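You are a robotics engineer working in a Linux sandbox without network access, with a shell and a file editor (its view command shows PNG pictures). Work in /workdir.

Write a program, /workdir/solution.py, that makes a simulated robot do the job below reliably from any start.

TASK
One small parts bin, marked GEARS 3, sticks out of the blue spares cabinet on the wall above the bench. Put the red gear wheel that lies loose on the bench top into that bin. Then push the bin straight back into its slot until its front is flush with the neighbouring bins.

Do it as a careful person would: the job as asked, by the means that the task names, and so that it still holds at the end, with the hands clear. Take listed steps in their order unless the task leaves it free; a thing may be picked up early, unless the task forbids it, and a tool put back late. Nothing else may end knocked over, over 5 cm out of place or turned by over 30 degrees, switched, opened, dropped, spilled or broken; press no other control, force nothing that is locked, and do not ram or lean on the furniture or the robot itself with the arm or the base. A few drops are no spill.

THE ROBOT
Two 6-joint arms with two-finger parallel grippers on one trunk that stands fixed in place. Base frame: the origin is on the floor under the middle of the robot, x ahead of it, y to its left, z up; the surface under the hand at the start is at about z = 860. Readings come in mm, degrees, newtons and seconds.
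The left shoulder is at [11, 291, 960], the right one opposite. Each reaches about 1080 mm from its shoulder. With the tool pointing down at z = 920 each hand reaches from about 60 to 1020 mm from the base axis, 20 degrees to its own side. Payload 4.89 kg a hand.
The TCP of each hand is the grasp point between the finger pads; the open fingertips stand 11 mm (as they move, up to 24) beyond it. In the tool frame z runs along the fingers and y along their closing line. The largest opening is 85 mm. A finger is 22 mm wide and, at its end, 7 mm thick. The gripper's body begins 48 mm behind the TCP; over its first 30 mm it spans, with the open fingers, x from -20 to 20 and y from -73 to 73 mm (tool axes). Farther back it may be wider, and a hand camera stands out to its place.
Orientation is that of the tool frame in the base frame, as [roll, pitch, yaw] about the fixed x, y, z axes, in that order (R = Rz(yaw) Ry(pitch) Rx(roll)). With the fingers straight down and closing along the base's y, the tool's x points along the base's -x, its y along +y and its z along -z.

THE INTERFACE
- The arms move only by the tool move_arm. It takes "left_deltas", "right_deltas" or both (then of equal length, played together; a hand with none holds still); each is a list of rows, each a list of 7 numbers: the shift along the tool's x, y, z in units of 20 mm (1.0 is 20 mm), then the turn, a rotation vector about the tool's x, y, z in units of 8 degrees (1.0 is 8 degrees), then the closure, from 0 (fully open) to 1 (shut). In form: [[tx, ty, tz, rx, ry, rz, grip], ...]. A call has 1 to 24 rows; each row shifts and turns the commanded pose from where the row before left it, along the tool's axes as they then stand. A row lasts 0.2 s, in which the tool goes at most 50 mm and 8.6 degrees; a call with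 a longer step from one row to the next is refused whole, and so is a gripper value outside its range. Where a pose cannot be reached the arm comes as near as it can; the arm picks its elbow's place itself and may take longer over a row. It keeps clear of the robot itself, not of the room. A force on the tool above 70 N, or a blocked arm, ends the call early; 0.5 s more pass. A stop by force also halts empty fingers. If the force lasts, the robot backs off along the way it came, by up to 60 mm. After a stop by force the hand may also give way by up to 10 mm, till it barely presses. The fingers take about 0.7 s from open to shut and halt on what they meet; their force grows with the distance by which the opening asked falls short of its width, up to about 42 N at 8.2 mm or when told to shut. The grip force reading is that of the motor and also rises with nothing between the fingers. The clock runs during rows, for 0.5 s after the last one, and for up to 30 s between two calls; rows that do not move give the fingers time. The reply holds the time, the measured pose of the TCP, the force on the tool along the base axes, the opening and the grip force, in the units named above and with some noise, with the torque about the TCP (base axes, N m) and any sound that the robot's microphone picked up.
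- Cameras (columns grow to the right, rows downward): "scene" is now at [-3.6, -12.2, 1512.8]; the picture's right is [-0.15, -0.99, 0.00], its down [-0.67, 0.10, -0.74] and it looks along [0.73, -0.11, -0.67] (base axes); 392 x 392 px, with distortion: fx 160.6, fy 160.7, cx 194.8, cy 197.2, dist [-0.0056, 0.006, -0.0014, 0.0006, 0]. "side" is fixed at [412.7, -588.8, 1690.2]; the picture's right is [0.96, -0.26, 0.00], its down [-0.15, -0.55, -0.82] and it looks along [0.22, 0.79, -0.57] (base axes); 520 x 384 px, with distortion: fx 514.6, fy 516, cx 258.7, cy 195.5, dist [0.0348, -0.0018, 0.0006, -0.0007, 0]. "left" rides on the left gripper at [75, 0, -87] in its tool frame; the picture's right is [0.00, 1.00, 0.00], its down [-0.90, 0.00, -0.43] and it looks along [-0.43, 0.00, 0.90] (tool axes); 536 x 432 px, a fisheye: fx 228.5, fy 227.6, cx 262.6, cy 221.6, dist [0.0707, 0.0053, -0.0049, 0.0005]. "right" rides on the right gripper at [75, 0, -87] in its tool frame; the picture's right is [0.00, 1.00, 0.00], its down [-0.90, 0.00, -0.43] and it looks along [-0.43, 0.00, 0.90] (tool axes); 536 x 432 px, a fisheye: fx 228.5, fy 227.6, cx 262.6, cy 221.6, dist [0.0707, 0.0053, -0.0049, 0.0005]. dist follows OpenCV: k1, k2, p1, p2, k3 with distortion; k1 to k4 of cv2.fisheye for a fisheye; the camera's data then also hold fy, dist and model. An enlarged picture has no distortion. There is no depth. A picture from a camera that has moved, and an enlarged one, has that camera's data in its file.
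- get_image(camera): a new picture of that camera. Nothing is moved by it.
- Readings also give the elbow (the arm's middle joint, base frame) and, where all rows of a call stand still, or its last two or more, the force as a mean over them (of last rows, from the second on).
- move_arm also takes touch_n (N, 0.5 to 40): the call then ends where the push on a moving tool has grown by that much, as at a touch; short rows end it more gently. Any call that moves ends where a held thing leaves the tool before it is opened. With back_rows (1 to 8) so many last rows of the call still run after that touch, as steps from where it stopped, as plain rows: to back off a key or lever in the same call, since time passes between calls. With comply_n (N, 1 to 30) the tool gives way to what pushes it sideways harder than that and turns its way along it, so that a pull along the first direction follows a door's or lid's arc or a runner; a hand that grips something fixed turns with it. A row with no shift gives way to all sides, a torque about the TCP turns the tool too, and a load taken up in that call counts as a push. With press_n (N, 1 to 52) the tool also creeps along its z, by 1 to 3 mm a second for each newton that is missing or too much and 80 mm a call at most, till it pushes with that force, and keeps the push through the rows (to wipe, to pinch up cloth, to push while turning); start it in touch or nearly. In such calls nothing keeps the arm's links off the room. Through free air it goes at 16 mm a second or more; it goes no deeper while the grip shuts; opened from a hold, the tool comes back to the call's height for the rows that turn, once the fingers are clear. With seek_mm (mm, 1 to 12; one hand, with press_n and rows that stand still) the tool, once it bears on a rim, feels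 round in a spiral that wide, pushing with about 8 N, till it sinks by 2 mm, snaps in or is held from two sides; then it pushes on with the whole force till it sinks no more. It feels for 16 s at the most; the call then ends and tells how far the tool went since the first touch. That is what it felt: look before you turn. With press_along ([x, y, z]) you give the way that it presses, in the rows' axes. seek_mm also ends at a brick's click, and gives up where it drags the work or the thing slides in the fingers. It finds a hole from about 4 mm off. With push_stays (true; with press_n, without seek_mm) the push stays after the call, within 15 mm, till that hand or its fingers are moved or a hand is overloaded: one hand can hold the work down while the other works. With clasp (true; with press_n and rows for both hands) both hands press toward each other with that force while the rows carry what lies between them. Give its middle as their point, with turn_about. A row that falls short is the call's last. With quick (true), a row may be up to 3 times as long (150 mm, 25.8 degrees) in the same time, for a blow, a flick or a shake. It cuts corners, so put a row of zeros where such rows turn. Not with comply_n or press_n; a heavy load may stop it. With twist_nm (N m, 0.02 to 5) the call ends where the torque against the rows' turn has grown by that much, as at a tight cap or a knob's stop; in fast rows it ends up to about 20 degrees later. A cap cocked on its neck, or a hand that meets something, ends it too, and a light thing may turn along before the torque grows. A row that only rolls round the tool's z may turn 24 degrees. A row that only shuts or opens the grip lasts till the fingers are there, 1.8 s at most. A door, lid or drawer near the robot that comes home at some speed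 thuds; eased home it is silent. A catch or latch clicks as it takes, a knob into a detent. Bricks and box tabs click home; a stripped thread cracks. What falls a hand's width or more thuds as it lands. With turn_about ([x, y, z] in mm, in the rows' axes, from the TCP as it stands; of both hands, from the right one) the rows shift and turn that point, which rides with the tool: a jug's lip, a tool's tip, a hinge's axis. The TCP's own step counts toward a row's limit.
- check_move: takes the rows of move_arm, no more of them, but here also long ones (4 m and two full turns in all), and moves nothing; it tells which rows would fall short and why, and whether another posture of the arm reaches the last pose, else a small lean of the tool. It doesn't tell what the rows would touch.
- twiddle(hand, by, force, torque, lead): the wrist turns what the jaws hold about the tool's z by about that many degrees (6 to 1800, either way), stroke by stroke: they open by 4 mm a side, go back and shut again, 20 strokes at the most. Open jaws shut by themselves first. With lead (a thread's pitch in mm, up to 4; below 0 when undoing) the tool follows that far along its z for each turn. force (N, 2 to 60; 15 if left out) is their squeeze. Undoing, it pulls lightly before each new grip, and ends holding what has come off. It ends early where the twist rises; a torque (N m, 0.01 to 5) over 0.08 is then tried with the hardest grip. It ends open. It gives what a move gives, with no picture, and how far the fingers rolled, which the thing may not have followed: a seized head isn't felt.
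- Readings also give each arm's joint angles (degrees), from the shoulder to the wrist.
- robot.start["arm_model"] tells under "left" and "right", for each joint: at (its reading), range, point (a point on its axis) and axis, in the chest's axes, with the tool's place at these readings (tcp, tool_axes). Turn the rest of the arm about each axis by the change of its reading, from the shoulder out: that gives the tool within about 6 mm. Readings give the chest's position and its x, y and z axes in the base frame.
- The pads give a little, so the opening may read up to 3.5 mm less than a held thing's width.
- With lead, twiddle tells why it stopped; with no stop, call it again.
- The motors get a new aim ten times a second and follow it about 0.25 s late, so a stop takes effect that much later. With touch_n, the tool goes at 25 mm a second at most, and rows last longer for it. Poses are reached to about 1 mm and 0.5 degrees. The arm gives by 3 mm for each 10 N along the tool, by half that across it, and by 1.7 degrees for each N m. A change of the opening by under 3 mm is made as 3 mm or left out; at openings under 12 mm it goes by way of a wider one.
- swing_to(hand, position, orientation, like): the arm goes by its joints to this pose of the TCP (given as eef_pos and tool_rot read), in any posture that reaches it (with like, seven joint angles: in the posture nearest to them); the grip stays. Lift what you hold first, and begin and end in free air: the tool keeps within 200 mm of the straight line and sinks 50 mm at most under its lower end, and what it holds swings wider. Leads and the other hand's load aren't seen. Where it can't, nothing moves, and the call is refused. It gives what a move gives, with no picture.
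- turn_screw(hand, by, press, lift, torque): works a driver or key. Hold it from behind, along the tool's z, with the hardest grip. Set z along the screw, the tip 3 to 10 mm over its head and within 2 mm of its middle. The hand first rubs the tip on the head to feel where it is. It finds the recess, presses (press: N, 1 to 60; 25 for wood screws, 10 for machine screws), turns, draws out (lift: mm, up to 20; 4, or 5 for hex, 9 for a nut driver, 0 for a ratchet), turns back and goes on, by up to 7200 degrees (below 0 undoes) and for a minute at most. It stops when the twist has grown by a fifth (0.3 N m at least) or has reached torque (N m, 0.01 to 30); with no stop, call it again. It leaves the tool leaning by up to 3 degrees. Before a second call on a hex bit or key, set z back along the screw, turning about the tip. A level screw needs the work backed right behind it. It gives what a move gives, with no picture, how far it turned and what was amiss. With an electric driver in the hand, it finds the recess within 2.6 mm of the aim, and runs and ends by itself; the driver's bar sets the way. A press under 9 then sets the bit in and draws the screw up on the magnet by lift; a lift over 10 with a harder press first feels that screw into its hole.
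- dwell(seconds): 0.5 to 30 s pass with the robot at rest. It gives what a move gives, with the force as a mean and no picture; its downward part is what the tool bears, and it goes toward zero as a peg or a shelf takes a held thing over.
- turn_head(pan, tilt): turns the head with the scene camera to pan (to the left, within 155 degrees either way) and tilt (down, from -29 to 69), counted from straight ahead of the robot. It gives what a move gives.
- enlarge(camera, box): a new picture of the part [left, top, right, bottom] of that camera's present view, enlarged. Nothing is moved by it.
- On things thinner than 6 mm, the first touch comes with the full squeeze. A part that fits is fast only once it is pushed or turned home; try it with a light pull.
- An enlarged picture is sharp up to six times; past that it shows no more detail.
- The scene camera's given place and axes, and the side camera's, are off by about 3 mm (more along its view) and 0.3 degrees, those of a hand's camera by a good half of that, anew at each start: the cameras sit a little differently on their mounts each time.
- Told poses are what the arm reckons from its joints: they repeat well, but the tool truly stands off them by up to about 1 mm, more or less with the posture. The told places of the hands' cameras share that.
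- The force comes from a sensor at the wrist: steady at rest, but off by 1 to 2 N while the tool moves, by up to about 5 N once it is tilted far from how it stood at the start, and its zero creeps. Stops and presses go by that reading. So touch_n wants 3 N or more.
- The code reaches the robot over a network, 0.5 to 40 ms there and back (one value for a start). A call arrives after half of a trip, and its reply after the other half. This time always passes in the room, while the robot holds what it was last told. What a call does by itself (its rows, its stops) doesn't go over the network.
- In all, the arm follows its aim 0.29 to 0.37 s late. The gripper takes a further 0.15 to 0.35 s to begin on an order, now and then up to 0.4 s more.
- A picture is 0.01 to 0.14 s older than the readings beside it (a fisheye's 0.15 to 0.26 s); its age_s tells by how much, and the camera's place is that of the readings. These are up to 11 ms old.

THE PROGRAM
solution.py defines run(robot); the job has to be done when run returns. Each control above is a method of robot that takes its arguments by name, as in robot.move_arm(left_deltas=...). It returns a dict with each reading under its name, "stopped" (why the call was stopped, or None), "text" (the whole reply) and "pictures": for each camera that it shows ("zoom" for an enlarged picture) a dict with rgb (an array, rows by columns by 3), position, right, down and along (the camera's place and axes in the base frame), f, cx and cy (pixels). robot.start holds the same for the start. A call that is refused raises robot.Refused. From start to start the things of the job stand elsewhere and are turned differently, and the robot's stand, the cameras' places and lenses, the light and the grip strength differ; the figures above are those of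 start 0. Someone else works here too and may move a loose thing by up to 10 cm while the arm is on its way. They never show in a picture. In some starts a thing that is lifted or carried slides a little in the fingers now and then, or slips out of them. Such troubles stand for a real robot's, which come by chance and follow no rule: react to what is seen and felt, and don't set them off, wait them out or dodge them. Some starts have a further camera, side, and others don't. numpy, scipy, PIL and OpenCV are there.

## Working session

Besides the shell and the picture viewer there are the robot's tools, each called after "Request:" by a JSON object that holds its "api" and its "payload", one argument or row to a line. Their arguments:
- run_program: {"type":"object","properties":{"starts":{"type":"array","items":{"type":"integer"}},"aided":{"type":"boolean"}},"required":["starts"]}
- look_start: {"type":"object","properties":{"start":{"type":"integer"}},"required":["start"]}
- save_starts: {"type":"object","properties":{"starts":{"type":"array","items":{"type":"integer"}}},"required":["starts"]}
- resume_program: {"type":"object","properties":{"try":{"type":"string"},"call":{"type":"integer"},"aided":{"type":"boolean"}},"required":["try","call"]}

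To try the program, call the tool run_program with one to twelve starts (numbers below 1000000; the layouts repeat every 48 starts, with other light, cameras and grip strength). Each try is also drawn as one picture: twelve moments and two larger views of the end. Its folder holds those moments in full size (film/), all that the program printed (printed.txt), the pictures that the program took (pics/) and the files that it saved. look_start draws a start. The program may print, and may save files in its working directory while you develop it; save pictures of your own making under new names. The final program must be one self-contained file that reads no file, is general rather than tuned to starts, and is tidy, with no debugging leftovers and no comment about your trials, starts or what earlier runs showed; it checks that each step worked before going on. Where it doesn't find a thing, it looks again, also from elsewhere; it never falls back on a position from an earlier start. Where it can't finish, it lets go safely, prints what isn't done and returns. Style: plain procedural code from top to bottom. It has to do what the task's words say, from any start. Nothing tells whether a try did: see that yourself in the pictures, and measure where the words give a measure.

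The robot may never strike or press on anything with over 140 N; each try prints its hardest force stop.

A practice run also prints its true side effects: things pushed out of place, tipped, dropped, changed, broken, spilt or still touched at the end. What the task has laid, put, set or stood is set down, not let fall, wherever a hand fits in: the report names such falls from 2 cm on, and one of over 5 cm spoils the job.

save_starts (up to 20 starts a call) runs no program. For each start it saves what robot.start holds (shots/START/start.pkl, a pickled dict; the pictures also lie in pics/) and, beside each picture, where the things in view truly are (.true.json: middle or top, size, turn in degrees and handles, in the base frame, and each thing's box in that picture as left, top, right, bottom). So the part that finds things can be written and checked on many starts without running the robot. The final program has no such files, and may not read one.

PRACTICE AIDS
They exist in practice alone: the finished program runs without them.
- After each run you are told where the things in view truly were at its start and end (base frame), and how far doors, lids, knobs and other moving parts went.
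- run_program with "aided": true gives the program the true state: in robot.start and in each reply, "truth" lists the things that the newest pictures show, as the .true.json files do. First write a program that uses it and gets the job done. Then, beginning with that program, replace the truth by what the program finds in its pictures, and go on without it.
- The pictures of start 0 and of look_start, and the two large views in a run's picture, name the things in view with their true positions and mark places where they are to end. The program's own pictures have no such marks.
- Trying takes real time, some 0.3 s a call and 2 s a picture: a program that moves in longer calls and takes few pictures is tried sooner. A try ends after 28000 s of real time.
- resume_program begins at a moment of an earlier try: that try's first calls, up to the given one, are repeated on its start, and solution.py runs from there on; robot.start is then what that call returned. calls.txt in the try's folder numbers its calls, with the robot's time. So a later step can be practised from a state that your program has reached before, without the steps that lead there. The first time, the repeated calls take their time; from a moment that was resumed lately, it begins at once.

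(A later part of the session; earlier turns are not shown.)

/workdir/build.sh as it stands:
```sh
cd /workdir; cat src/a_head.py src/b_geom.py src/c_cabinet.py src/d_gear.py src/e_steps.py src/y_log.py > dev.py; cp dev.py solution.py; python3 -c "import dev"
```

```bash
cd /workdir && cat src/e_steps.py src/y_log.py
```

```text
# ---------------------------------------------------------------- getting ready

def free_hand(job, hand):
    """Open a hand and, if it is down among the things, lift it straight up. Tells whether it is free."""
    set_opening(job, hand, WIDE)
    if job.reading[hand + "_opening"] < WIDE - 10:
        print(f"The {hand} hand is caught in something, and stays where it is so as not to drag that along.")
        return False
    here = pose_now(job, hand)
    if here[2] < TRAVEL_Z:
        move(job, hand, here + pose(0, 0, TRAVEL_Z + 20 - here[2]), step=6)
    return True


def look_for_cabinet(job):
    """Find the room frame roughly with the head camera. Tells whether it did."""
    lens = job.robot.start["pictures"]["scene"]
    for pan in (0, -30, 30, -60, 60):
        job.robot.turn_head(pan=pan, tilt=22)
        room, score = search_grid(enlarged(job, "scene", (lens["cx"], lens["cy"]), 0.55 * lens["f"]))
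        log("head", pan, room, score)
        if score > 0.02:
            job.room = room
            return True
    return False


def way_into_bin(pitch):
    """From in front of the shelf, over the bin's rim and down to its floor."""
    return [pose(x, 0, z, 0, pitch) for x, z in ((-250, BIN_RIM + 31), (-74, BIN_RIM + 29), (-45, BIN_RIM - 5),
                                                 (-32, BIN_RIM - 11), (-32, BIN_FLOOR + 4))]


def bin_pitch(job, hand):
    """The steepest tilt with which this hand passes under the shelf and reaches into the bin, or None."""
    push = [CABINET_VIEW, pose(-140, 0, PUSH_Z, 0, PUSH_PITCH), pose(3, 0, PUSH_Z, 0, PUSH_PITCH)]
    for pitch in range(40, 56, 2):
        if all(clearances(job, hand, way, furniture=SURROUNDINGS).min() > 10 for way in (way_into_bin(pitch), push)):
            return pitch
    return None


def bin_stands_out(job):
    """Fit the room frame closely with the hand's camera and measure how far the bin stands out."""
    for shift in ((0, 0), (-30, -30), (-20, 30)):
        if not travel(job, job.hand, CABINET_VIEW + pose(*shift, 0)):
            continue
        view = photo(job, job.hand)
        cabinet = enlarged(job, job.hand, project(view, to_base(job.room, [0, 0, BAR_Z[2]])), 145)
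        room, score = fit_grid(cabinet, job.room, (6, 3, 1.5), True)
        log("fine", room, score)
        if score < 0.08:
            continue
        job.room = room
        depth, match = bin_protrusion(job, enlarged(job, job.hand, project(view, to_base(room, [0, 0, LABEL_Z - 10])), 80))
        log("protrusion", depth, match)
        if match > 0.75:
            return depth
    raise Trouble("the bin cannot be made out in the cabinet")


def get_ready(job):
    """Find the cabinet, move the hands aside, and see which of them can carry the gear to the bin."""
    job.hands = [hand for hand in HANDS if free_hand(job, hand)]
    for hand in HANDS:
        note_resting(job, hand)
    look_for_cabinet(job)
    job.hands = [hand for hand in job.hands if park(job, hand)]
    if not look_for_cabinet(job):
        raise Trouble("the blue cabinet is nowhere to be seen")
    for hand in job.hands:
        check_camera(job, hand)
    pitches = {hand: pitch for hand in job.hands if (pitch := bin_pitch(job, hand))}
    log("hands", pitches)
    if not pitches:
        raise Trouble("neither hand reaches the bin")
    job.hand = min(pitches, key=lambda hand: (pitches[hand], side_of(hand)))
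    job.carriers = {hand: pitch for hand, pitch in pitches.items() if pitch <= pitches[job.hand] + 4}
    if bin_stands_out(job) < 80:
        raise Trouble("the bin does not stand far enough out to reach into it")


def use_hand(job, hand, opening):
    """Go on with this hand, opened so far; the other one rests aside."""
    if hand != job.hand and not park(job, job.hand):
        raise Trouble(f"the {job.hand} hand cannot be moved aside")
    job.hand = hand
    set_opening(job, hand, opening)


# ---------------------------------------------------------------- picking the gear up

def look_from(job, x, y, yaw, pitch):
    """Bring the working hand's camera over a spot, or as near to it as there is room. Tells whether it did."""
    start, wanted = pose_now(job, job.hand), pose(x, y, TRAVEL_Z, yaw, pitch)
    wanted[:2] -= (tool_axes(wanted) @ CAMERA_FROM_TIPS)[:2]
    for nudge in sorted(np.mgrid[-300:101:50, -100:101:50].reshape(2, -1).T, key=np.linalg.norm):
        goal = wanted + pose(*nudge, 0)
        if clearances(job, job.hand, [goal, goal]).min() > 20 and route(job, job.hand, start, goal):
            log("   view", goal, nudge)
            return travel(job, job.hand, goal)
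    return False


def gear_in_view(job):
    """The place of a red, toothed wheel of the gear's size on the bench in the hand camera's view, or None."""
    spots = [patch for patch in red_patches(job, photo(job, job.hand), 0.62)
             if 0.55 < patch.size < 1.9 and box_distance(patch.on_bench, BENCH_LOW, BENCH_HIGH) < 60]
    for spot in sorted(spots, key=lambda patch: abs(np.log(patch.size)) + 1 - patch.solid)[:6]:
        for patch in red_patches(job, enlarged(job, job.hand, spot.pixel, max(36, spot.width))):
            if patch.width > 25: log("  patch", patch.place, patch.size, patch.teeth, patch.solid)
            if patch.teeth > 0.015 and patch.solid > 0.8 and patch.size > 0.88 and patch.place[2] < CLUTTER_TOP - 50:
                return patch.place
    return None


def find_gear(job):
    """Look over the bench from one place after another till the gear is seen."""
    for hand in sorted(job.hands, key=lambda hand: hand != job.hand):
        use_hand(job, hand, WIDE)
        for view in SEARCH_VIEWS:
            if look_from(job, *view):
                gear = gear_in_view(job)
                log("search", view, gear)
                if gear is not None:
                    closer = gear_in_view(job) if look_from(job, *gear[:2], *view[2:]) else None
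                    log("  closer", closer)
                    return gear if closer is None else closer
    return None


def way_to_gear(gear, grasp):
    """The poses over the clutter, a little short of the gear, and with the pads at its sides."""
    forward = turn_z(grasp.yaw)[:, 0]
    tilt = np.sin(np.radians(grasp.pitch))
    tips = gear + 12 * tilt * forward + [0, 0, FINGER_WIDTH / 2 * abs(tilt) - GEAR_THICKNESS / 2]
    rise = np.array([0, 0, 1]) - np.tan(np.radians(grasp.slant)) * forward
    return [pose(*(tips + height * rise), grasp.yaw, grasp.pitch) for height in (TRAVEL_Z - tips[2], 35, 0)]


def room_for(job, gear, grasp, clutter):
    """A smooth minimum of the gaps that the arm keeps on its way down to the gear."""
    gaps = clearances(job, grasp.hand, way_to_gear(gear, grasp), clutter, step=8)
    return gaps.min() - 3 * np.log(np.exp((gaps.min() - gaps) / 3).sum())


def plan_grasp(job, gear, clutter):
    """The hand, turn and tilt that leave the most room, upright if possible and unlike the grasps that failed."""
    grasps = [SimpleNamespace(hand=hand, yaw=yaw, pitch=pitch, slant=slant)
              for hand in job.carriers for yaw in range(-195, 196, 15)
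              for pitch in (-30, -20, -10, 0, 10, 20, 30, 38, 45) for slant in {0, pitch}]
    for grasp in grasps:
        grasp.gap = room_for(job, gear, grasp, clutter)
        failures = sum(abs(grasp.yaw - yaw) < 40 and np.linalg.norm(gear - place) < 15 for place, yaw in job.failed)
        grasp.merit = (-20 * np.log1p(np.exp(min((3 - grasp.gap) / 6, 50))) - 0.006 * grasp.pitch ** 2
                       - 0.01 * abs(grasp.yaw) - 0.2 * job.carriers[grasp.hand] - (grasp.hand != job.hand) - 8 * failures)
    for grasp in sorted((grasp for grasp in grasps if grasp.gap > -8), key=lambda grasp: -grasp.merit):
        top = way_to_gear(gear, grasp)[0]
        if route(job, grasp.hand, top, way_into_bin(job.carriers[grasp.hand])[0]):
            return grasp
    return None


def gear_before_fingers(job, expected):
    """Where exactly the gear lies, seen from close by; None if it is no longer where it was."""
    view = photo(job, job.hand)
    patches = red_patches(job, enlarged(job, job.hand, project(view, to_base(job.room, expected)), 60))
    for patch in patches:
        if patch.width > 25: log("  near", patch.place, patch.size, patch.teeth, patch.solid)
    near = [patch.place for patch in patches
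            if patch.solid > 0.75 and np.linalg.norm((patch.place - expected) * [1, 1, 0.5]) < 20]
    return min(near, key=lambda place: np.linalg.norm(place - expected), default=None)


def holds_gear(job):
    """Whether the fingers are kept apart by something red."""
    if not 4 < job.reading[job.hand + "_opening"] < GEAR_SPAN + 2:
        return False
    view = photo(job, job.hand)
    column, row = project(view, to_base(job.room, pose_now(job, job.hand)[:3])).astype(int)
    red = red_mask(view, 0.62)[row - 35:row + 35, column - 22:column + 22].sum()
    log("  held", job.reading[job.hand + "_opening"], red)
    return red > 60


def touch_down(job, low):
    """Feel the way straight down to a pose, and rise a little from what is touched."""
    if move(job, job.hand, low, step=1.5, touch_n=4):
        log("  touched at", pose_now(job, job.hand), job.reading[job.hand + "_force"])
        move(job, job.hand, pose_now(job, job.hand) + pose(0, 0, 1.5))


def close_on_gear(job, gear, grasp, clutter):
    """From over the clutter, go down to the gear, aim anew and shut the fingers. Tells whether they hold it."""
    if move(job, job.hand, way_to_gear(gear, grasp)[1], step=10, touch_n=6):
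        log("  bumped", pose_now(job, job.hand), job.reading["stopped"])
        return False
    gear = gear_before_fingers(job, gear)
    if gear is None or room_for(job, gear, grasp, clutter) < min(grasp.gap - 4, 4):
        return False
    job.way_back = _, near, down = way_to_gear(gear, grasp)
    move(job, job.hand, near, step=10)
    if move(job, job.hand, down + 0.25 * (near - down), step=4, touch_n=5):
        log("  bumped", pose_now(job, job.hand), job.reading["stopped"])
        return False
    touch_down(job, down + pose(0, 0, -5))
    if pose_now(job, job.hand)[2] > down[2] + GEAR_THICKNESS - 3:
        return False
    set_opening(job, job.hand, 0)
    return holds_gear(job)


def survey(job, gear):
    """Map the things round the gear, from ever more sides till there is a roomy grasp. Gives the grasp and the map."""
    gear_y = to_base(job.room, gear)[1]
    pictures = []
    for hand in sorted(job.hands, key=lambda hand: -side_of(hand) * gear_y - 100 * (hand == job.hand)):
        use_hand(job, hand, WIDE)
        for ring in (INNER_RING, OUTER_RING):
            pictures += [photo(job, hand) for x, y, *angles in ring if look_from(job, gear[0] + x, gear[1] + y, *angles)]
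            clutter = clutter_map(job, pictures, gear)
            grasp = plan_grasp(job, gear, clutter)
            np.save(f"clutter{len(job.failed)}.npy", clutter < 0)
            log("grasp", hand, len(pictures), grasp and vars(grasp))
            if grasp and grasp.gap > (10 if ring is INNER_RING else 5):
                return grasp, clutter
    return grasp, clutter


def pick_up(job, gear):
    """Take the gear and lift it over the clutter. Tells whether it is in the hand."""
    grasp, clutter = survey(job, gear)
    if grasp is None:
        job.failed.append((gear, 0))
        return False
    use_hand(job, grasp.hand, PICK_OPENING)
    job.way_back = way_to_gear(gear, grasp)
    job.failed.append((gear, grasp.yaw))
    if not travel(job, job.hand, job.way_back[0]):
        return False
    held = close_on_gear(job, gear, grasp, clutter)
    if not held:
        set_opening(job, job.hand, PICK_OPENING)
    climb(job, job.way_back[::-1])
    return held and holds_gear(job)


def climb(job, way):
    """Follow the rest of a rising way to its end, also if a stop comes between."""
    for waypoint in way:
        for _ in range(2):
            if pose_now(job, job.hand)[2] < waypoint[2] - 3:
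                if move(job, job.hand, waypoint, step=12):
                    log("  climb stopped", job.reading["stopped"])


# ---------------------------------------------------------------- the bin

def set_into_bin(job):
    """Carry the gear into the bin, let go of it there, and come out again."""
    front, over, *inside, floor = way_into_bin(job.carriers[job.hand])
    if not (travel(job, job.hand, front) and holds_gear(job)):
        log("  carry stopped", job.reading["stopped"], pose_now(job, job.hand))
        return
    stopped = move(job, job.hand, over, step=15)
    if not (stopped or any(move(job, job.hand, waypoint, step=4, touch_n=6) for waypoint in inside)):
        touch_down(job, floor)
    x, _, z = pose_now(job, job.hand)[:3]
    log("  in bin", pose_now(job, job.hand), job.reading["stopped"], job.reading[job.hand + "_opening"])
    if x > -60 and z < BIN_RIM - 8:
        set_opening(job, job.hand, RELEASE_OPENING)
    if x > over[0]:
        climb(job, [*inside[::-1], over])
    move(job, job.hand, front)


def gear_in_bin(job):
    """Look into the open bin, from two places if need be, for red on its floor."""
    for shift in (0, -35):
        if travel(job, job.hand, BIN_VIEW + pose(shift, 0, 0)):
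            view = photo(job, job.hand)
            x, y = np.mgrid[-75:25, -40:41]
            floor = to_base(job.room, np.stack([x, y, BIN_FLOOR + GEAR_THICKNESS + 0 * x], -1))
            red = sample(red_mask(view, 0.62), project(view, floor)).sum()
            log("  red in bin", red)
            if red > 60:
                return True
    return False


def put_back(job):
    """Set a gear that is still in the hand down where it was taken."""
    if job.hand is None or job.opening[job.hand] > 0:
        return
    if holds_gear(job):
        top, near, down = job.way_back
        if travel(job, job.hand, top):
            move(job, job.hand, near, step=10, touch_n=6)
        else:
            top = near = pose_now(job, job.hand)
            down = pose(*top[:2], BENCH_Z, *top[3:5])
        touch_down(job, down)
        set_opening(job, job.hand, PICK_OPENING)
        climb(job, [near, top])
    else:
        set_opening(job, job.hand, PICK_OPENING)


def deliver_gear(job):
    """Fetch the gear and set it into the bin, anew if it was moved or has slipped, till it is seen in there."""
    for _ in range(10):
        gear = find_gear(job)
        if gear is None:
            if gear_in_bin(job):
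                return
            raise Trouble("the red gear wheel is nowhere to be seen")
        if pick_up(job, gear):
            set_into_bin(job)
            put_back(job)
            if gear_in_bin(job):
                return
    raise Trouble("the gear wheel could not be brought into the bin")


def push_bin_home(job):
    """Push on the bin's front, a finger to each side of its tab, till it is seen to be flush."""
    set_opening(job, job.hand, PUSH_OPENING)
    for force in (10, 25, 40):
        if not travel(job, job.hand, pose(-170, 0, PUSH_Z, 0, PUSH_PITCH)):
            raise Trouble("the hand cannot get in front of the bin")
        move(job, job.hand, pose(-15, 0, PUSH_Z, 0, PUSH_PITCH), step=7, touch_n=40)
        log("  pushed", pose_now(job, job.hand), job.reading[job.hand + "_force"], job.reading["stopped"])
        move(job, job.hand, pose(force / 2, 0, PUSH_Z, 0, PUSH_PITCH), step=1.5, touch_n=force)
        log("  pushed", pose_now(job, job.hand), job.reading[job.hand + "_force"], job.reading["stopped"])
        move(job, job.hand, pose(-170, 0, PUSH_Z, 0, PUSH_PITCH), step=20)
        if bin_stands_out(job) < 2.5:
            return
    raise Trouble("the bin does not go all the way in")


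def run(robot):
    job = SimpleNamespace(robot=robot, reading=robot.start, room=UNKNOWN_ROOM, hand=None,
                          opening={}, resting={}, camera_error={}, failed=[])
    to_do = ["put the gear wheel into the bin", "push the bin flush"]
    try:
        get_ready(job)
        deliver_gear(job)
        to_do.pop(0)
        push_bin_home(job)
        print("Done: the gear wheel is in the bin, and the bin is flush.")
    except (Trouble, robot.Refused) as trouble:
        print(f"Not done: {'; '.join(to_do)} ({trouble}).")
        put_back(job)
    if job.hand:
        park(job, job.hand)


def fmt(x):
    if isinstance(x, np.ndarray): return "[" + " ".join("%.1f" % v for v in x) + "]"
    if isinstance(x, (float, np.floating)): return "%.3g" % x
    if isinstance(x, dict): return " ".join(fmt(v) for v in x.values())
    return str(x)[:75]


def log(*a):
    line = " ".join(fmt(x) for x in a)
    open("log.txt", "a").write(line + "\n")
    if not a[0].startswith(" ") and a[0] not in ("head", "fine", "hands", "camera", "protrusion", "first") or "stopped" in a[0] or "bumped" in a[0] or "left the tool" in line:
        print(line)
```

```bash
cd /workdir && sh build.sh; cat rep.py; cat src/z_30.py; cat ed.py; cat data.py; ls runs; ls runs/013* | head -20
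```

```text
import sys,re,glob,numpy as np
from data import *
for d in sorted(glob.glob(f'runs/{sys.argv[1]}_start*'),key=lambda d:int(d.split('start')[1])):
    s=int(d.split('start')[1]);L=open(d+'/log.txt').read().split('\n')
    def vec(l): return np.array(re.search(r'\[(.*?)\]',l).group(1).split(),float)
    def first(k): return next((l for l in L if l.startswith(k)),None)
    out=[str(s)]+[l[7] +l[l.index(' ',8):] for l in L if l.startswith('camera')]
    r=vec(first('fine'));out.append('head %s fine %s'%(min(float(l.split()[-1]) for l in L if l.startswith('head')),first('fine').split()[-1]))
    try:
        out.append('room err %s'%np.round(r-trueroom(s%48),1))
        n=vec(first('  near'));a=np.radians(r[3]);R=np.array([[np.cos(a),-np.sin(a)],[np.sin(a),np.cos(a)]])
        out.append('near err %s'%np.round(R@n[:2]+r[:2]-truth(s)['gear wheel']['centre'][:2],1))
    except Exception as x: pass
    out.append('touch '+','.join('%.1f'%vec(l)[2] for l in L if 'touched' in l))
    out.append('red '+','.join(l.split()[-1] for l in L if 'red in bin' in l))
    out.append('out '+','.join(l.split()[1] for l in L if l.startswith('protr')))
    print(' | '.join(out))


def run(robot):
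    job = SimpleNamespace(robot=robot, reading=robot.start, room=UNKNOWN_ROOM, hand=None, failed=[],
                          opening={hand: min(robot.start[hand + "_opening"], WIDE) for hand in HANDS})
    def snap(tag):
        r = job.reading
        print(tag, r["left_eef_pos"], r["left_tool_rot"], r["left_opening"], r["left_force"], r["left_wrist_torque"], r.get("stopped"))
        for cam, half in (("side", 80), ("scene", 36)):
            enlarged(job, cam, project(robot.start["pictures"][cam], np.array([336, 175, 1000.])), half)
    snap("start")
    set_opening(job, "left", 85); play(job, "left", np.zeros((6, 6)))
    snap("open"); photo(job, "left")
    set_opening(job, "left", 0); play(job, "left", np.zeros((6, 6)))
    snap("shut"); photo(job, "left")
    photo(job, "right"); set_opening(job, "right", 0); print(job.reading["right_opening"]); photo(job, "right")
def sub(t,a,b):
    assert t.count(a)==1,(t.count(a),a)
    return t.replace(a,b)
def between(t,a,b,new):
    i=t.index(a);j=t.index(b,i);return t[:i]+new+t[j:]
from lib import *
S8=[0,2,3,6,7,8,14,15,18,21,26,35]
def pics(run): return [(f.split('/')[-1][:-4],load(f[:-4])) for f in sorted(glob.glob(f'runs/{run}/pics/*.png'))]
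def trueroom(s):
    c,R=room(s);return np.array([*c,np.degrees(np.arctan2(R[1,0],R[0,0]))])
003_start30
004_start0
005_start8
006_start8
007_start17
007_start18
007_start5
008_start0
008_start14
008_start15
008_start18
008_start2
008_start21
008_start26
008_start3
008_start35
008_start6
008_start7
008_start8
009_start0
009_start18
009_start5
010_start0
010_start15
010_start3
010_start30
011_start30
012_start0
012_start12
012_start2
012_start30
012_start7
012_start8
013_start14
013_start2
013_start25
013_start32
013_start6
013_start9
runs/013_start14:
calls.txt
clutter0.npy
clutter1.npy
clutter2.npy
film
film.png
log.txt
pics
printed.txt
solution.py

runs/013_start2:
calls.txt
clutter0.npy
clutter1.npy
clutter2.npy
film
film.png
log.txt
```

Request:
{"api": "run_program", "payload": {
  "starts": [1,4,10,13,16,19,20,21]
}}

```text
start 1: the program ran to its end; ended at 195 s after 109 calls; force stops 0; side effects: none; picture: runs/014_start1/film.png
truly, at the start (base frame, mm): gear wheel middle [360.0, -73.0, 864.0], turned -66.0 degrees; gears three drawer middle [806.0, 120.0, 1151.0], slid to 100.0 (shut 0.0, open 110.0); toy carousel top middle [499.0, 230.0, 995.0], turned to -0.0 degrees (shut 0.0, open 360.0)
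truly, at the end (base frame, mm): gear wheel middle [908.0, 119.0, 1145.0], turned -57.0 degrees; gears three drawer inside top [888.0, 120.0, 1139.0], turned -90.0 degrees; gears three drawer middle [906.0, 120.0, 1151.0], slid to -0.0 (shut 0.0, open 110.0); light bulb middle [450.0, 514.0, 917.0], turned -90.0 degrees; light bulb middle [450.0, 450.0, 917.0], turned -90.0 degrees; toy boat cabin middle [475.0, 605.0, 877.0], turned 0.0 degrees; light bulb middle [450.0, 386.0, 917.0], turned -90.0 degrees; toy boat cabin middle [550.0, 605.0, 877.0], turned 0.0 degrees; wooden toy boat middle [420.0, 745.0, 877.0], turned -90.0 degrees; bulb stand middle [450.0, 450.0, 875.0], turned -90.0 degrees; cordless glue gun power switch middle [750.0, 718.0, 1046.0], turned to 0.0 degrees (shut 0.0, open 90.0); wooden toy boat middle [530.0, 745.0, 877.0], turned -90.0 degrees; lamp tester test key middle [655.0, 495.0, 909.0], slid to -0.0 (shut 0.0, open 3.0)
truly, parts that move: gears three drawer slides from 0 (shut) to 110 (open) mm: 100 at the start, -0 to 100 on the way, -0 at the end; toy carousel top turns from 0 (shut) to 360 (open) degrees: -0 at the start, -0 to -0 on the way, -0 at the end; cordless glue gun power switch turns from 0 (shut) to 90 (open) degrees: 0 at the start, 0 to 0 on the way, 0 at the end; lamp tester test key slides from 0 (shut) to 3 (open) mm: -0 at the start, -0 to -0 on the way, -0 at the end; knobs three drawer slides from 0 (shut) to 110 (open) mm: 0 at the start, 0 to 0 on the way, 0 at the end; knobs four drawer slides from 0 (shut) to 110 (open) mm: 0 at the start, 0 to 0 on the way, 0 at the end; motors three drawer slides from 0 (shut) to 110 (open) mm: -0 at the start, -0 to -0 on the way, -0 at the end; motors four drawer slides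 from 0 (shut) to 110 (open) mm: -0 at the start, -0 to -0 on the way, -0 at the end
search (-420, -130, 0, 0) [-477.9 -192.6 864.0]
grasp right 6 right 0 0 0 67.2 -8
search (-420, -130, 0, 0) [-454.6 -145.3 864.0]
grasp right 6 right 0 0 0 52.4 -8.01
Done: the gear wheel is in the bin, and the bin is flush.

start 4: the program ran to its end; ended at 192 s after 107 calls; force stops 0; side effects: none; picture: runs/014_start4/film.png
truly, at the start (base frame, mm): gear wheel middle [389.0, 118.0, 864.0], turned 156.0 degrees; gears three drawer middle [806.0, 170.0, 1151.0], slid to 100.0 (shut 0.0, open 110.0); toy carousel top middle [489.0, 280.0, 995.0], turned to -0.0 degrees (shut 0.0, open 360.0); toy carousel battery lid middle [483.0, 197.0, 943.0], turned to -0.0 degrees (shut 0.0, open 100.0)
truly, at the end (base frame, mm): gear wheel middle [909.0, 172.0, 1145.0], turned 146.0 degrees; gears three drawer inside top [888.0, 170.0, 1139.0], turned -90.0 degrees; gears three drawer middle [906.0, 170.0, 1151.0], slid to -0.0 (shut 0.0, open 110.0); light bulb middle [450.0, 564.0, 917.0], turned -90.0 degrees; light bulb middle [450.0, 500.0, 917.0], turned -90.0 degrees; light bulb middle [450.0, 436.0, 917.0], turned -90.0 degrees; toy boat cabin middle [475.0, 655.0, 877.0], turned 0.0 degrees; bulb stand middle [450.0, 500.0, 875.0], turned -90.0 degrees; toy boat cabin middle [550.0, 655.0, 877.0], turned 0.0 degrees; toy carousel top middle [489.0, 280.0, 995.0], turned to -0.0 degrees (shut 0.0, open 360.0); lamp tester test key middle [655.0, 545.0, 909.0], slid to -0.0 (shut 0.0, open 3.0); cordless glue gun power switch middle [750.0, 768.0, 1046.0], turned to 0.0 degrees (shut 0.0, open 90.0)
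truly, parts that move: gears three drawer slides from 0 (shut) to 110 (open) mm: 100 at the start, -0 to 100 on the way, -0 at the end; toy carousel top turns from 0 (shut) to 360 (open) degrees: -0 at the start, -0 to -0 on the way, -0 at the end; toy carousel battery lid turns from 0 (shut) to 100 (open) degrees: -0 at the start, -0 to -0 on the way, -0 at the end; lamp tester test key slides from 0 (shut) to 3 (open) mm: -0 at the start, -0 to -0 on the way, -0 at the end; cordless glue gun power switch turns from 0 (shut) to 90 (open) degrees: 0 at the start, 0 to 0 on the way, 0 at the end; knobs three drawer slides from 0 (shut) to 110 (open) mm: 0 at the start, 0 to 0 on the way, 0 at the end; motors three drawer slides from 0 (shut) to 110 (open) mm: -0 at the start, -0 to -0 on the way, -0 at the end; knobs two drawer slides from 0 (shut) to 110 (open) mm: 0 at the start, 0 to 0 on the way, 0 at the end
search (-420, -130, 0, 0) [-447.4 -50.1 864.0]
grasp left 6 left 0 0 0 31.3 -8.18
search (-420, -130, 0, 0) [-468.7 -0.1 864.0]
grasp left 6 left 0 0 0 29.4 -8.24
Done: the gear wheel is in the bin, and the bin is flush.

start 10: the program ran to its end; ended at 144 s after 79 calls; force stops 0; side effects: none; picture: runs/014_start10/film.png
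truly, at the start (base frame, mm): gear wheel middle [524.0, -20.0, 864.0], turned -101.0 degrees; gears three drawer inside top [838.0, 170.0, 1139.0], turned -90.0 degrees; gears three drawer middle [856.0, 170.0, 1151.0], slid to 100.0 (shut 0.0, open 110.0); toy carousel top middle [442.0, 280.0, 995.0], turned to -0.0 degrees (shut 0.0, open 360.0); toy carousel battery lid middle [436.0, 197.0, 943.0], turned to -0.0 degrees (shut 0.0, open 100.0)
truly, at the end (base frame, mm): gear wheel middle [961.0, 171.0, 1145.0], turned -57.0 degrees; gears three drawer inside top [938.0, 170.0, 1139.0], turned -90.0 degrees; gears three drawer middle [956.0, 170.0, 1151.0], slid to -0.0 (shut 0.0, open 110.0); light bulb middle [500.0, 564.0, 917.0], turned -90.0 degrees; light bulb middle [500.0, 500.0, 917.0], turned -90.0 degrees; light bulb middle [500.0, 436.0, 917.0], turned -90.0 degrees; toy boat cabin middle [525.0, 655.0, 877.0], turned 0.0 degrees; bulb stand middle [500.0, 500.0, 875.0], turned -90.0 degrees; toy carousel top middle [442.0, 280.0, 995.0], turned to -0.0 degrees (shut 0.0, open 360.0); toy boat cabin middle [600.0, 655.0, 877.0], turned 0.0 degrees
truly, parts that move: gears three drawer slides from 0 (shut) to 110 (open) mm: 100 at the start, -0 to 100 on the way, -0 at the end; toy carousel top turns from 0 (shut) to 360 (open) degrees: -0 at the start, -0 to -0 on the way, -0 at the end; toy carousel battery lid turns from 0 (shut) to 100 (open) degrees: -0 at the start, -0 to -0 on the way, -0 at the end; knobs three drawer slides from 0 (shut) to 110 (open) mm: 0 at the start, 0 to 0 on the way, 0 at the end; motors three drawer slides from 0 (shut) to 110 (open) mm: -0 at the start, -0 to -0 on the way, -0 at the end; knobs two drawer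 slides from 0 (shut) to 110 (open) mm: 0 at the start, 0 to 0 on the way, 0 at the end; knobs four drawer slides from 0 (shut) to 110 (open) mm: 0 at the start, 0 to 0 on the way, 0 at the end; motors two drawer slides from 0 (shut) to 110 (open) mm: -0 at the start, -0 to -0 on the way, -0 at the end
search (-420, -130, 0, 0) [-359.4 -188.7 864.0]
grasp left 6 left -45 0 0 26.1 -8.87
Done: the gear wheel is in the bin, and the bin is flush.

start 13: the program ran to its end; ended at 353 s after 191 calls; force stops 0; side effects: none; picture: runs/014_start13/film.png
truly, at the start (base frame, mm): gear wheel middle [585.0, 46.0, 864.0], turned 126.0 degrees; gears three drawer inside top [838.0, 170.0, 1139.0], turned -90.0 degrees; gears three drawer middle [856.0, 170.0, 1151.0], slid to 100.0 (shut 0.0, open 110.0)
truly, at the end (base frame, mm): 
truly, parts that move: gears three drawer slides from 0 (shut) to 110 (open) mm: 100 at the start, -0 to 100 on the way, -0 at the end; toy carousel top turns from 0 (shut) to 360 (open) degrees: -0 at the start, -0 to -0 on the way, -0 at the end; knobs three drawer slides from 0 (shut) to 110 (open) mm: 0 at the start, 0 to 0 on the way, 0 at the end; knobs four drawer slides from 0 (shut) to 110 (open) mm: 0 at the start, 0 to 0 on the way, 0 at the end; motors three drawer slides from 0 (shut) to 110 (open) mm: -0 at the start, -0 to -0 on the way, -0 at the end; knobs two drawer slides from 0 (shut) to 110 (open) mm: 0 at the start, 0 to 0 on the way, 0 at the end; motors four drawer slides from 0 (shut) to 110 (open) mm: -0 at the start, -0 to -0 on the way, -0 at the end; motors two drawer slides from 0 (shut) to 110 (open) mm: -0 at the start, -0 to -0 on the way, -0 at the end
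search (-420, -130, 0, 0) [-303.0 -124.1 864.0]
grasp left 6 left 75 10 10 7.69 -16.9
grasp left 10 left -135 0 0 21.4 -10.3
search (-420, -130, 0, 0) [-376.0 -84.7 864.0]
grasp left 6 left -45 -10 0 19.1 -10.4
  climb stopped stopped in row 13 (left hand): the held thing left the tool; the commanded 
search (-420, -130, 0, 0) [-375.4 -92.3 864.0]
grasp left 6 left 135 10 0 18.7 -11.4
  carry stopped stopped in row 6 (left hand): the held thing left the tool; the commanded p [-347.0 -67.4 1143.3 102.5 17.1 0.1]
search (-420, -130, 0, 0) [-369.8 -53.9 864.0]
grasp left 6 left 75 0 0 10.3 -14
Done: the gear wheel is in the bin, and the bin is flush.

start 16: the program ran to its end; ended at 151 s after 81 calls; force stops 0; side effects: none; picture: runs/014_start16/film.png
truly, at the start (base frame, mm): gear wheel middle [345.0, -88.0, 864.0], turned 147.0 degrees; gears three drawer inside top [788.0, 120.0, 1139.0], turned -90.0 degrees; gears three drawer middle [806.0, 120.0, 1151.0], slid to 100.0 (shut 0.0, open 110.0); toy carousel top middle [509.0, 230.0, 995.0], turned to -0.0 degrees (shut 0.0, open 360.0)
truly, at the end (base frame, mm): gear wheel middle [909.0, 119.0, 1145.0], turned 147.0 degrees; gears three drawer inside top [888.0, 120.0, 1139.0], turned -90.0 degrees; gears three drawer middle [906.0, 120.0, 1151.0], slid to -0.0 (shut 0.0, open 110.0); light bulb middle [450.0, 514.0, 917.0], turned -90.0 degrees; light bulb middle [450.0, 450.0, 917.0], turned -90.0 degrees; toy boat cabin middle [475.0, 605.0, 877.0], turned 0.0 degrees; light bulb middle [450.0, 386.0, 917.0], turned -90.0 degrees; toy boat cabin middle [550.0, 605.0, 877.0], turned 0.0 degrees; wooden toy boat middle [420.0, 745.0, 877.0], turned -90.0 degrees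; bulb stand middle [450.0, 450.0, 875.0], turned -90.0 degrees; cordless glue gun power switch middle [750.0, 718.0, 1046.0], turned to 0.0 degrees (shut 0.0, open 90.0); wooden toy boat middle [530.0, 745.0, 877.0], turned -90.0 degrees; lamp tester test key middle [655.0, 495.0, 909.0], slid to -0.0 (shut 0.0, open 3.0)
truly, parts that move: gears three drawer slides from 0 (shut) to 110 (open) mm: 100 at the start, -0 to 100 on the way, -0 at the end; toy carousel top turns from 0 (shut) to 360 (open) degrees: -0 at the start, -0 to -0 on the way, -0 at the end; cordless glue gun power switch turns from 0 (shut) to 90 (open) degrees: 0 at the start, 0 to 0 on the way, 0 at the end; lamp tester test key slides from 0 (shut) to 3 (open) mm: -0 at the start, -0 to -0 on the way, -0 at the end; knobs three drawer slides from 0 (shut) to 110 (open) mm: 0 at the start, 0 to 0 on the way, 0 at the end; knobs four drawer slides from 0 (shut) to 110 (open) mm: 0 at the start, 0 to 0 on the way, 0 at the end; motors three drawer slides from 0 (shut) to 110 (open) mm: -0 at the start, -0 to -0 on the way, -0 at the end; motors four drawer slides from 0 (shut) to 110 (open) mm: -0 at the start, -0 to -0 on the way, -0 at the end
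search (-420, -130, 0, 0) [-490.2 -209.0 864.0]
grasp right 6 right 0 0 0 72.3 -8
Done: the gear wheel is in the bin, and the bin is flush.

start 19: the program ran to its end; ended at 143 s after 79 calls; force stops 0; side effects: none; picture: runs/014_start19/film.png
truly, at the start (base frame, mm): gear wheel middle [563.0, -158.0, 864.0], turned -37.0 degrees; gears three drawer inside top [788.0, 20.0, 1139.0], turned -90.0 degrees; gears three drawer middle [806.0, 20.0, 1151.0], slid to 100.0 (shut 0.0, open 110.0); toy carousel top middle [450.0, 19.0, 995.0], turned to -0.0 degrees (shut 0.0, open 360.0); toy carousel battery lid middle [444.0, -64.0, 943.0], turned to -0.0 degrees (shut 0.0, open 100.0)
truly, at the end (base frame, mm): gear wheel middle [912.0, 20.0, 1145.0], turned -7.0 degrees; gears three drawer inside top [888.0, 20.0, 1139.0], turned -90.0 degrees; gears three drawer middle [906.0, 20.0, 1151.0], slid to -0.0 (shut 0.0, open 110.0); light bulb middle [450.0, 414.0, 917.0], turned -90.0 degrees; wooden toy boat middle [420.0, 645.0, 877.0], turned -90.0 degrees; toy boat cabin middle [475.0, 505.0, 877.0], turned 0.0 degrees; wooden toy boat middle [530.0, 645.0, 877.0], turned -90.0 degrees; cordless glue gun power switch middle [750.0, 618.0, 1046.0], turned to 0.0 degrees (shut 0.0, open 90.0); battery middle [440.0, -411.0, 890.0], turned -74.0 degrees; light bulb middle [450.0, 350.0, 917.0], turned -90.0 degrees; toy boat cabin middle [550.0, 505.0, 877.0], turned 0.0 degrees; sanding block middle [415.0, 802.0, 875.0], turned 0.0 degrees; battery tester contact slide middle [608.0, -325.0, 984.0], slid to -0.0 (shut 0.0, open 26.0); battery middle [440.0, -361.0, 890.0], turned -96.0 degrees
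truly, parts that move: gears three drawer slides from 0 (shut) to 110 (open) mm: 100 at the start, -0 to 100 on the way, -0 at the end; toy carousel top turns from 0 (shut) to 360 (open) degrees: -0 at the start, -0 to -0 on the way, -0 at the end; toy carousel battery lid turns from 0 (shut) to 100 (open) degrees: -0 at the start, -0 to -0 on the way, -0 at the end; cordless glue gun power switch turns from 0 (shut) to 90 (open) degrees: 0 at the start, 0 to 0 on the way, 0 at the end; battery tester contact slide slides from 0 (shut) to 26 (open) mm: -0 at the start, -0 to -0 on the way, -0 at the end; knobs three drawer slides from 0 (shut) to 110 (open) mm: 0 at the start, 0 to 0 on the way, 0 at the end; motors three drawer slides from 0 (shut) to 110 (open) mm: -0 at the start, -0 to -0 on the way, -0 at the end; knobs two drawer slides from 0 (shut) to 110 (open) mm: 0 at the start, 0 to 0 on the way, 0 at the end
search (-420, -130, 0, 0) [-272.3 -178.6 864.0]
grasp right 6 right -15 0 0 10.6 -13.1
Done: the gear wheel is in the bin, and the bin is flush.

start 20: the program ran to its end; ended at 247 s after 133 calls; force stops 0; side effects: none; picture: runs/014_start20/film.png
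truly, at the start (base frame, mm): gear wheel middle [625.0, -84.0, 864.0], turned 72.0 degrees; gears three drawer inside top [838.0, 70.0, 1139.0], turned -90.0 degrees; gears three drawer middle [856.0, 70.0, 1151.0], slid to 100.0 (shut 0.0, open 110.0); toy carousel top middle [500.0, 144.0, 995.0], turned to -0.0 degrees (shut 0.0, open 360.0)
truly, at the end (base frame, mm): gear wheel middle [963.0, 70.0, 1145.0], turned -11.0 degrees; gears three drawer middle [956.0, 70.0, 1151.0], slid to -0.0 (shut 0.0, open 110.0); light bulb middle [500.0, 464.0, 917.0], turned -90.0 degrees; light bulb middle [500.0, 400.0, 917.0], turned -90.0 degrees; wooden toy boat middle [470.0, 695.0, 877.0], turned -90.0 degrees; toy boat cabin middle [525.0, 555.0, 877.0], turned 0.0 degrees; toy boat cabin middle [600.0, 555.0, 877.0], turned 0.0 degrees; wooden toy boat middle [580.0, 695.0, 877.0], turned -90.0 degrees; light bulb middle [500.0, 336.0, 917.0], turned -90.0 degrees; bulb stand middle [500.0, 400.0, 875.0], turned -90.0 degrees
truly, parts that move: gears three drawer slides from 0 (shut) to 110 (open) mm: 100 at the start, -0 to 100 on the way, -0 at the end; toy carousel top turns from 0 (shut) to 360 (open) degrees: -0 at the start, -0 to -0 on the way, -0 at the end; knobs three drawer slides from 0 (shut) to 110 (open) mm: 0 at the start, 0 to 0 on the way, 0 at the end; motors three drawer slides from 0 (shut) to 110 (open) mm: -0 at the start, -0 to -0 on the way, -0 at the end; knobs four drawer slides from 0 (shut) to 110 (open) mm: 0 at the start, 0 to 0 on the way, 0 at the end; knobs two drawer slides from 0 (shut) to 110 (open) mm: 0 at the start, 0 to 0 on the way, 0 at the end; motors four drawer slides from 0 (shut) to 110 (open) mm: -0 at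 the start, -0 to -0 on the way, -0 at the end; motors two drawer slides from 0 (shut) to 110 (open) mm: -0 at the start, -0 to -0 on the way, -0 at the end
search (-420, -130, 0, 0) [-261.2 -154.8 864.0]
grasp right 6 right 0 20 0 22.7 -11.1
  carry stopped stopped in row 7 (right hand): the held thing left the tool; the commanded  [-249.7 0.1 1212.3 0.1 40.2 -0.5]
search (-420, -130, 0, 0) [-254.8 -8.1 864.0]
grasp left 6 right 75 -10 0 7.08 -18.5
grasp left 10 left 75 -10 0 7.95 -16.6
Done: the gear wheel is in the bin, and the bin is flush.

start 21: the program ran to its end; ended at 225 s after 122 calls; force stops 0; side effects: none; picture: runs/014_start21/film.png
truly, at the start (base frame, mm): gear wheel middle [343.0, -116.0, 864.0], turned 176.0 degrees; gears three drawer inside top [788.0, 120.0, 1139.0], turned -90.0 degrees; gears three drawer middle [806.0, 120.0, 1151.0], slid to 100.0 (shut 0.0, open 110.0); toy carousel top middle [450.0, 176.0, 995.0], turned to -0.0 degrees (shut 0.0, open 360.0)
truly, at the end (base frame, mm): gear wheel middle [912.0, 121.0, 1145.0], turned 79.0 degrees; gears three drawer inside top [888.0, 120.0, 1139.0], turned -90.0 degrees; gears three drawer middle [906.0, 120.0, 1151.0], slid to -0.0 (shut 0.0, open 110.0); light bulb middle [450.0, 514.0, 917.0], turned -90.0 degrees; light bulb middle [450.0, 450.0, 917.0], turned -90.0 degrees; toy boat cabin middle [475.0, 605.0, 877.0], turned 0.0 degrees; light bulb middle [450.0, 386.0, 917.0], turned -90.0 degrees; toy boat cabin middle [550.0, 605.0, 877.0], turned 0.0 degrees; wooden toy boat middle [420.0, 745.0, 877.0], turned -90.0 degrees; bulb stand middle [450.0, 450.0, 875.0], turned -90.0 degrees; cordless glue gun power switch middle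 [750.0, 718.0, 1046.0], turned to 0.0 degrees (shut 0.0, open 90.0); wooden toy boat middle [530.0, 745.0, 877.0], turned -90.0 degrees; lamp tester test key middle [655.0, 495.0, 909.0], slid to -0.0 (shut 0.0, open 3.0)
truly, parts that move: gears three drawer slides from 0 (shut) to 110 (open) mm: 100 at the start, -0 to 100 on the way, -0 at the end; toy carousel top turns from 0 (shut) to 360 (open) degrees: -0 at the start, -0 to -0 on the way, -0 at the end; cordless glue gun power switch turns from 0 (shut) to 90 (open) degrees: 0 at the start, 0 to 0 on the way, 0 at the end; lamp tester test key slides from 0 (shut) to 3 (open) mm: -0 at the start, -0 to -0 on the way, -0 at the end; knobs four drawer slides from 0 (shut) to 110 (open) mm: 0 at the start, 0 to 0 on the way, 0 at the end; knobs three drawer slides from 0 (shut) to 110 (open) mm: 0 at the start, 0 to 0 on the way, 0 at the end; motors four drawer slides from 0 (shut) to 110 (open) mm: -0 at the start, -0 to -0 on the way, -0 at the end; motors three drawer slides from 0 (shut) to 110 (open) mm: -0 at the start, -0 to -0 on the way, -0 at the end
search (-420, -130, 0, 0) [-491.6 -234.5 864.0]
grasp right 6 right 0 0 0 45.5 -8.02
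  carry stopped stopped in row 4 (right hand): the held thing left the tool; the commanded  [-434.3 -176.8 1143.6 0.3 9.9 -0.4]
search (-420, -130, 0, 0) [-443.8 -113.1 864.0]
grasp right 6 right 60 0 0 23 -9.3
Done: the gear wheel is in the bin, and the bin is flush.
```

View /workdir/runs/014_start13/film.png

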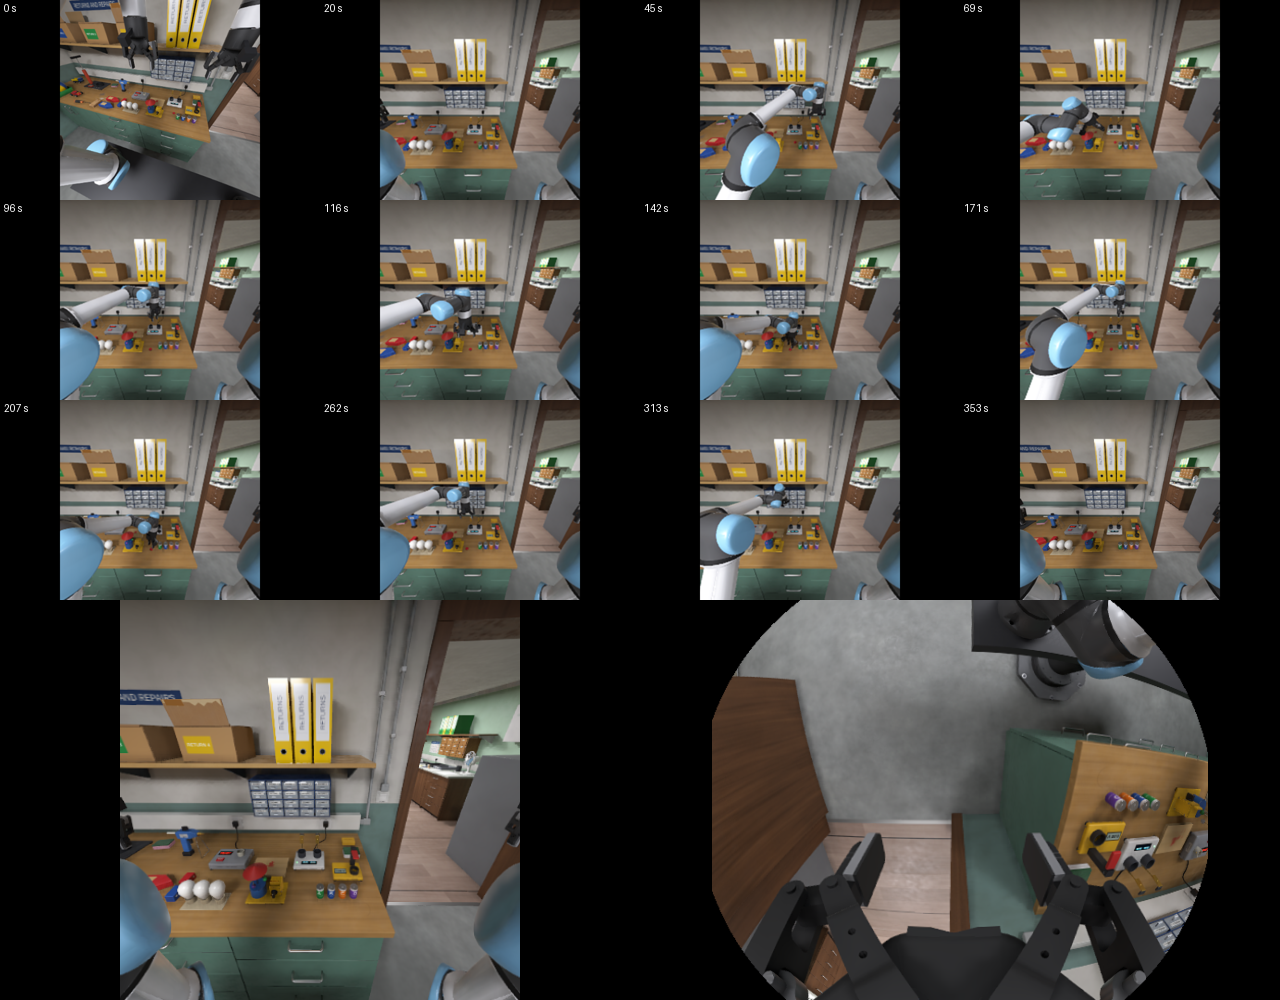

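```bash
cd /workdir && python3 rep.py 014; tail -12 runs/014_start13/log.txt; tail -5 runs/014_start13/calls.txt | cut -c1-200
```

```text
1 | l 0.846 -3.75 0.75 | r 0.909 2.5 -3.25 | head 0.0691 fine 0.158 | room err [ 1.2 -1.1 -1.9  0.1] | near err [22.7 46.4] | touch 860.4,1155.8 | red 405 | out 98.5,0
4 | l 0.887 0.25 2.75 | r 0.87 1 0.25 | head 0.0935 fine 0.171 | room err [2.7 1.5 0.9 0.2] | near err [-21.6  52. ] | touch 857.5,1153.2 | red 518 | out 99.5,0
10 | l 0.867 0.75 1.25 | r 0.855 -0.25 5 | head 0.0583 fine 0.152 | room err [-3.5  0.8 -0.1  0.2] | near err [-1.3  1.6] | touch 858.7,1154.4 | red 535 | out 99.5,0
13 | l 0.893 -1.25 -0.5 | r 0.864 -1 3 | head 0.0346 fine 0.172 | room err [ 2.9 -0.4  1.1 -0.1] | near err [-74.4  40.9] | touch 859.5,859.5,857.7,1153.6 | red 0,0,574 | out 99.5,0
16 | l 0.862 -0.25 4.75 | r 0.877 -0.25 2.5 | head 0.0592 fine 0.152 | room err [-2.7 -1.5  0.1 -0.1] | near err [-1.4 -0.2] | touch 858.3,1153.6 | red 471 | out 98.5,0
19 | l 0.889 0.75 0 | r 0.872 -0.5 2.25 | head 0.0722 fine 0.159 | room err [ 0.4 -0.3  2.2 -0.2] | near err [-0.7  0.5] | touch 856.7,1152.6 | red 610 | out 100,0
20 | l 0.903 -1.5 2 | r 0.877 -1.25 -0.75 | head 0.0486 fine 0.168 | room err [ 0.7  0.6 -1.4 -0.1] | near err [-0.4  0.7] | touch 863.3,862.2,1155.9 | red 0,0,505 | out 99,0
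21 | l 0.901 1.25 -5.5 | r 0.897 1 -1.5 | head 0.0813 fine 0.164 | room err [0.9 0.8 2.1 0.2] | near err [-0.7  0.2] | touch 856.6,856.7,1152.8 | red 0,0,590 | out 100,0
  near [-370.8 -52.3 864.0] 0.974 0.0523 0.892
  touched at [-371.3 -52.5 857.7 75.0 -0.0 0.0] [-0.3, -0.3, 1.1]
  held 23.9 1550
  held 23.9 1745
  held 23.9 1156
  touched at [-32.6 0.6 1153.6 0.1 39.9 0.0] [-1.4, -2.4, -3.1]
  in bin [-32.3 0.7 1154.9 0.1 40.0 -0.0] None 23.9
  red in bin 574
  pushed [-14.4 0.4 1149.5 0.2 60.0 -0.2] [-6.0, -3.9, -6.2] None
  pushed [-4.8 0.2 1149.5 0.3 59.8 -0.2] [-4.3, -3.8, -6.3] stopped in row 11 (left hand): the force on the tool changed by as much as 
fine [888.7 169.0 1.0 -0.0] 0.179
protrusion 0 0.983
187 348.2 s move_arm
188 348.2 s get_image
189 348.2 s enlarge
190 348.3 s enlarge
191 353.2 s move_arm
```

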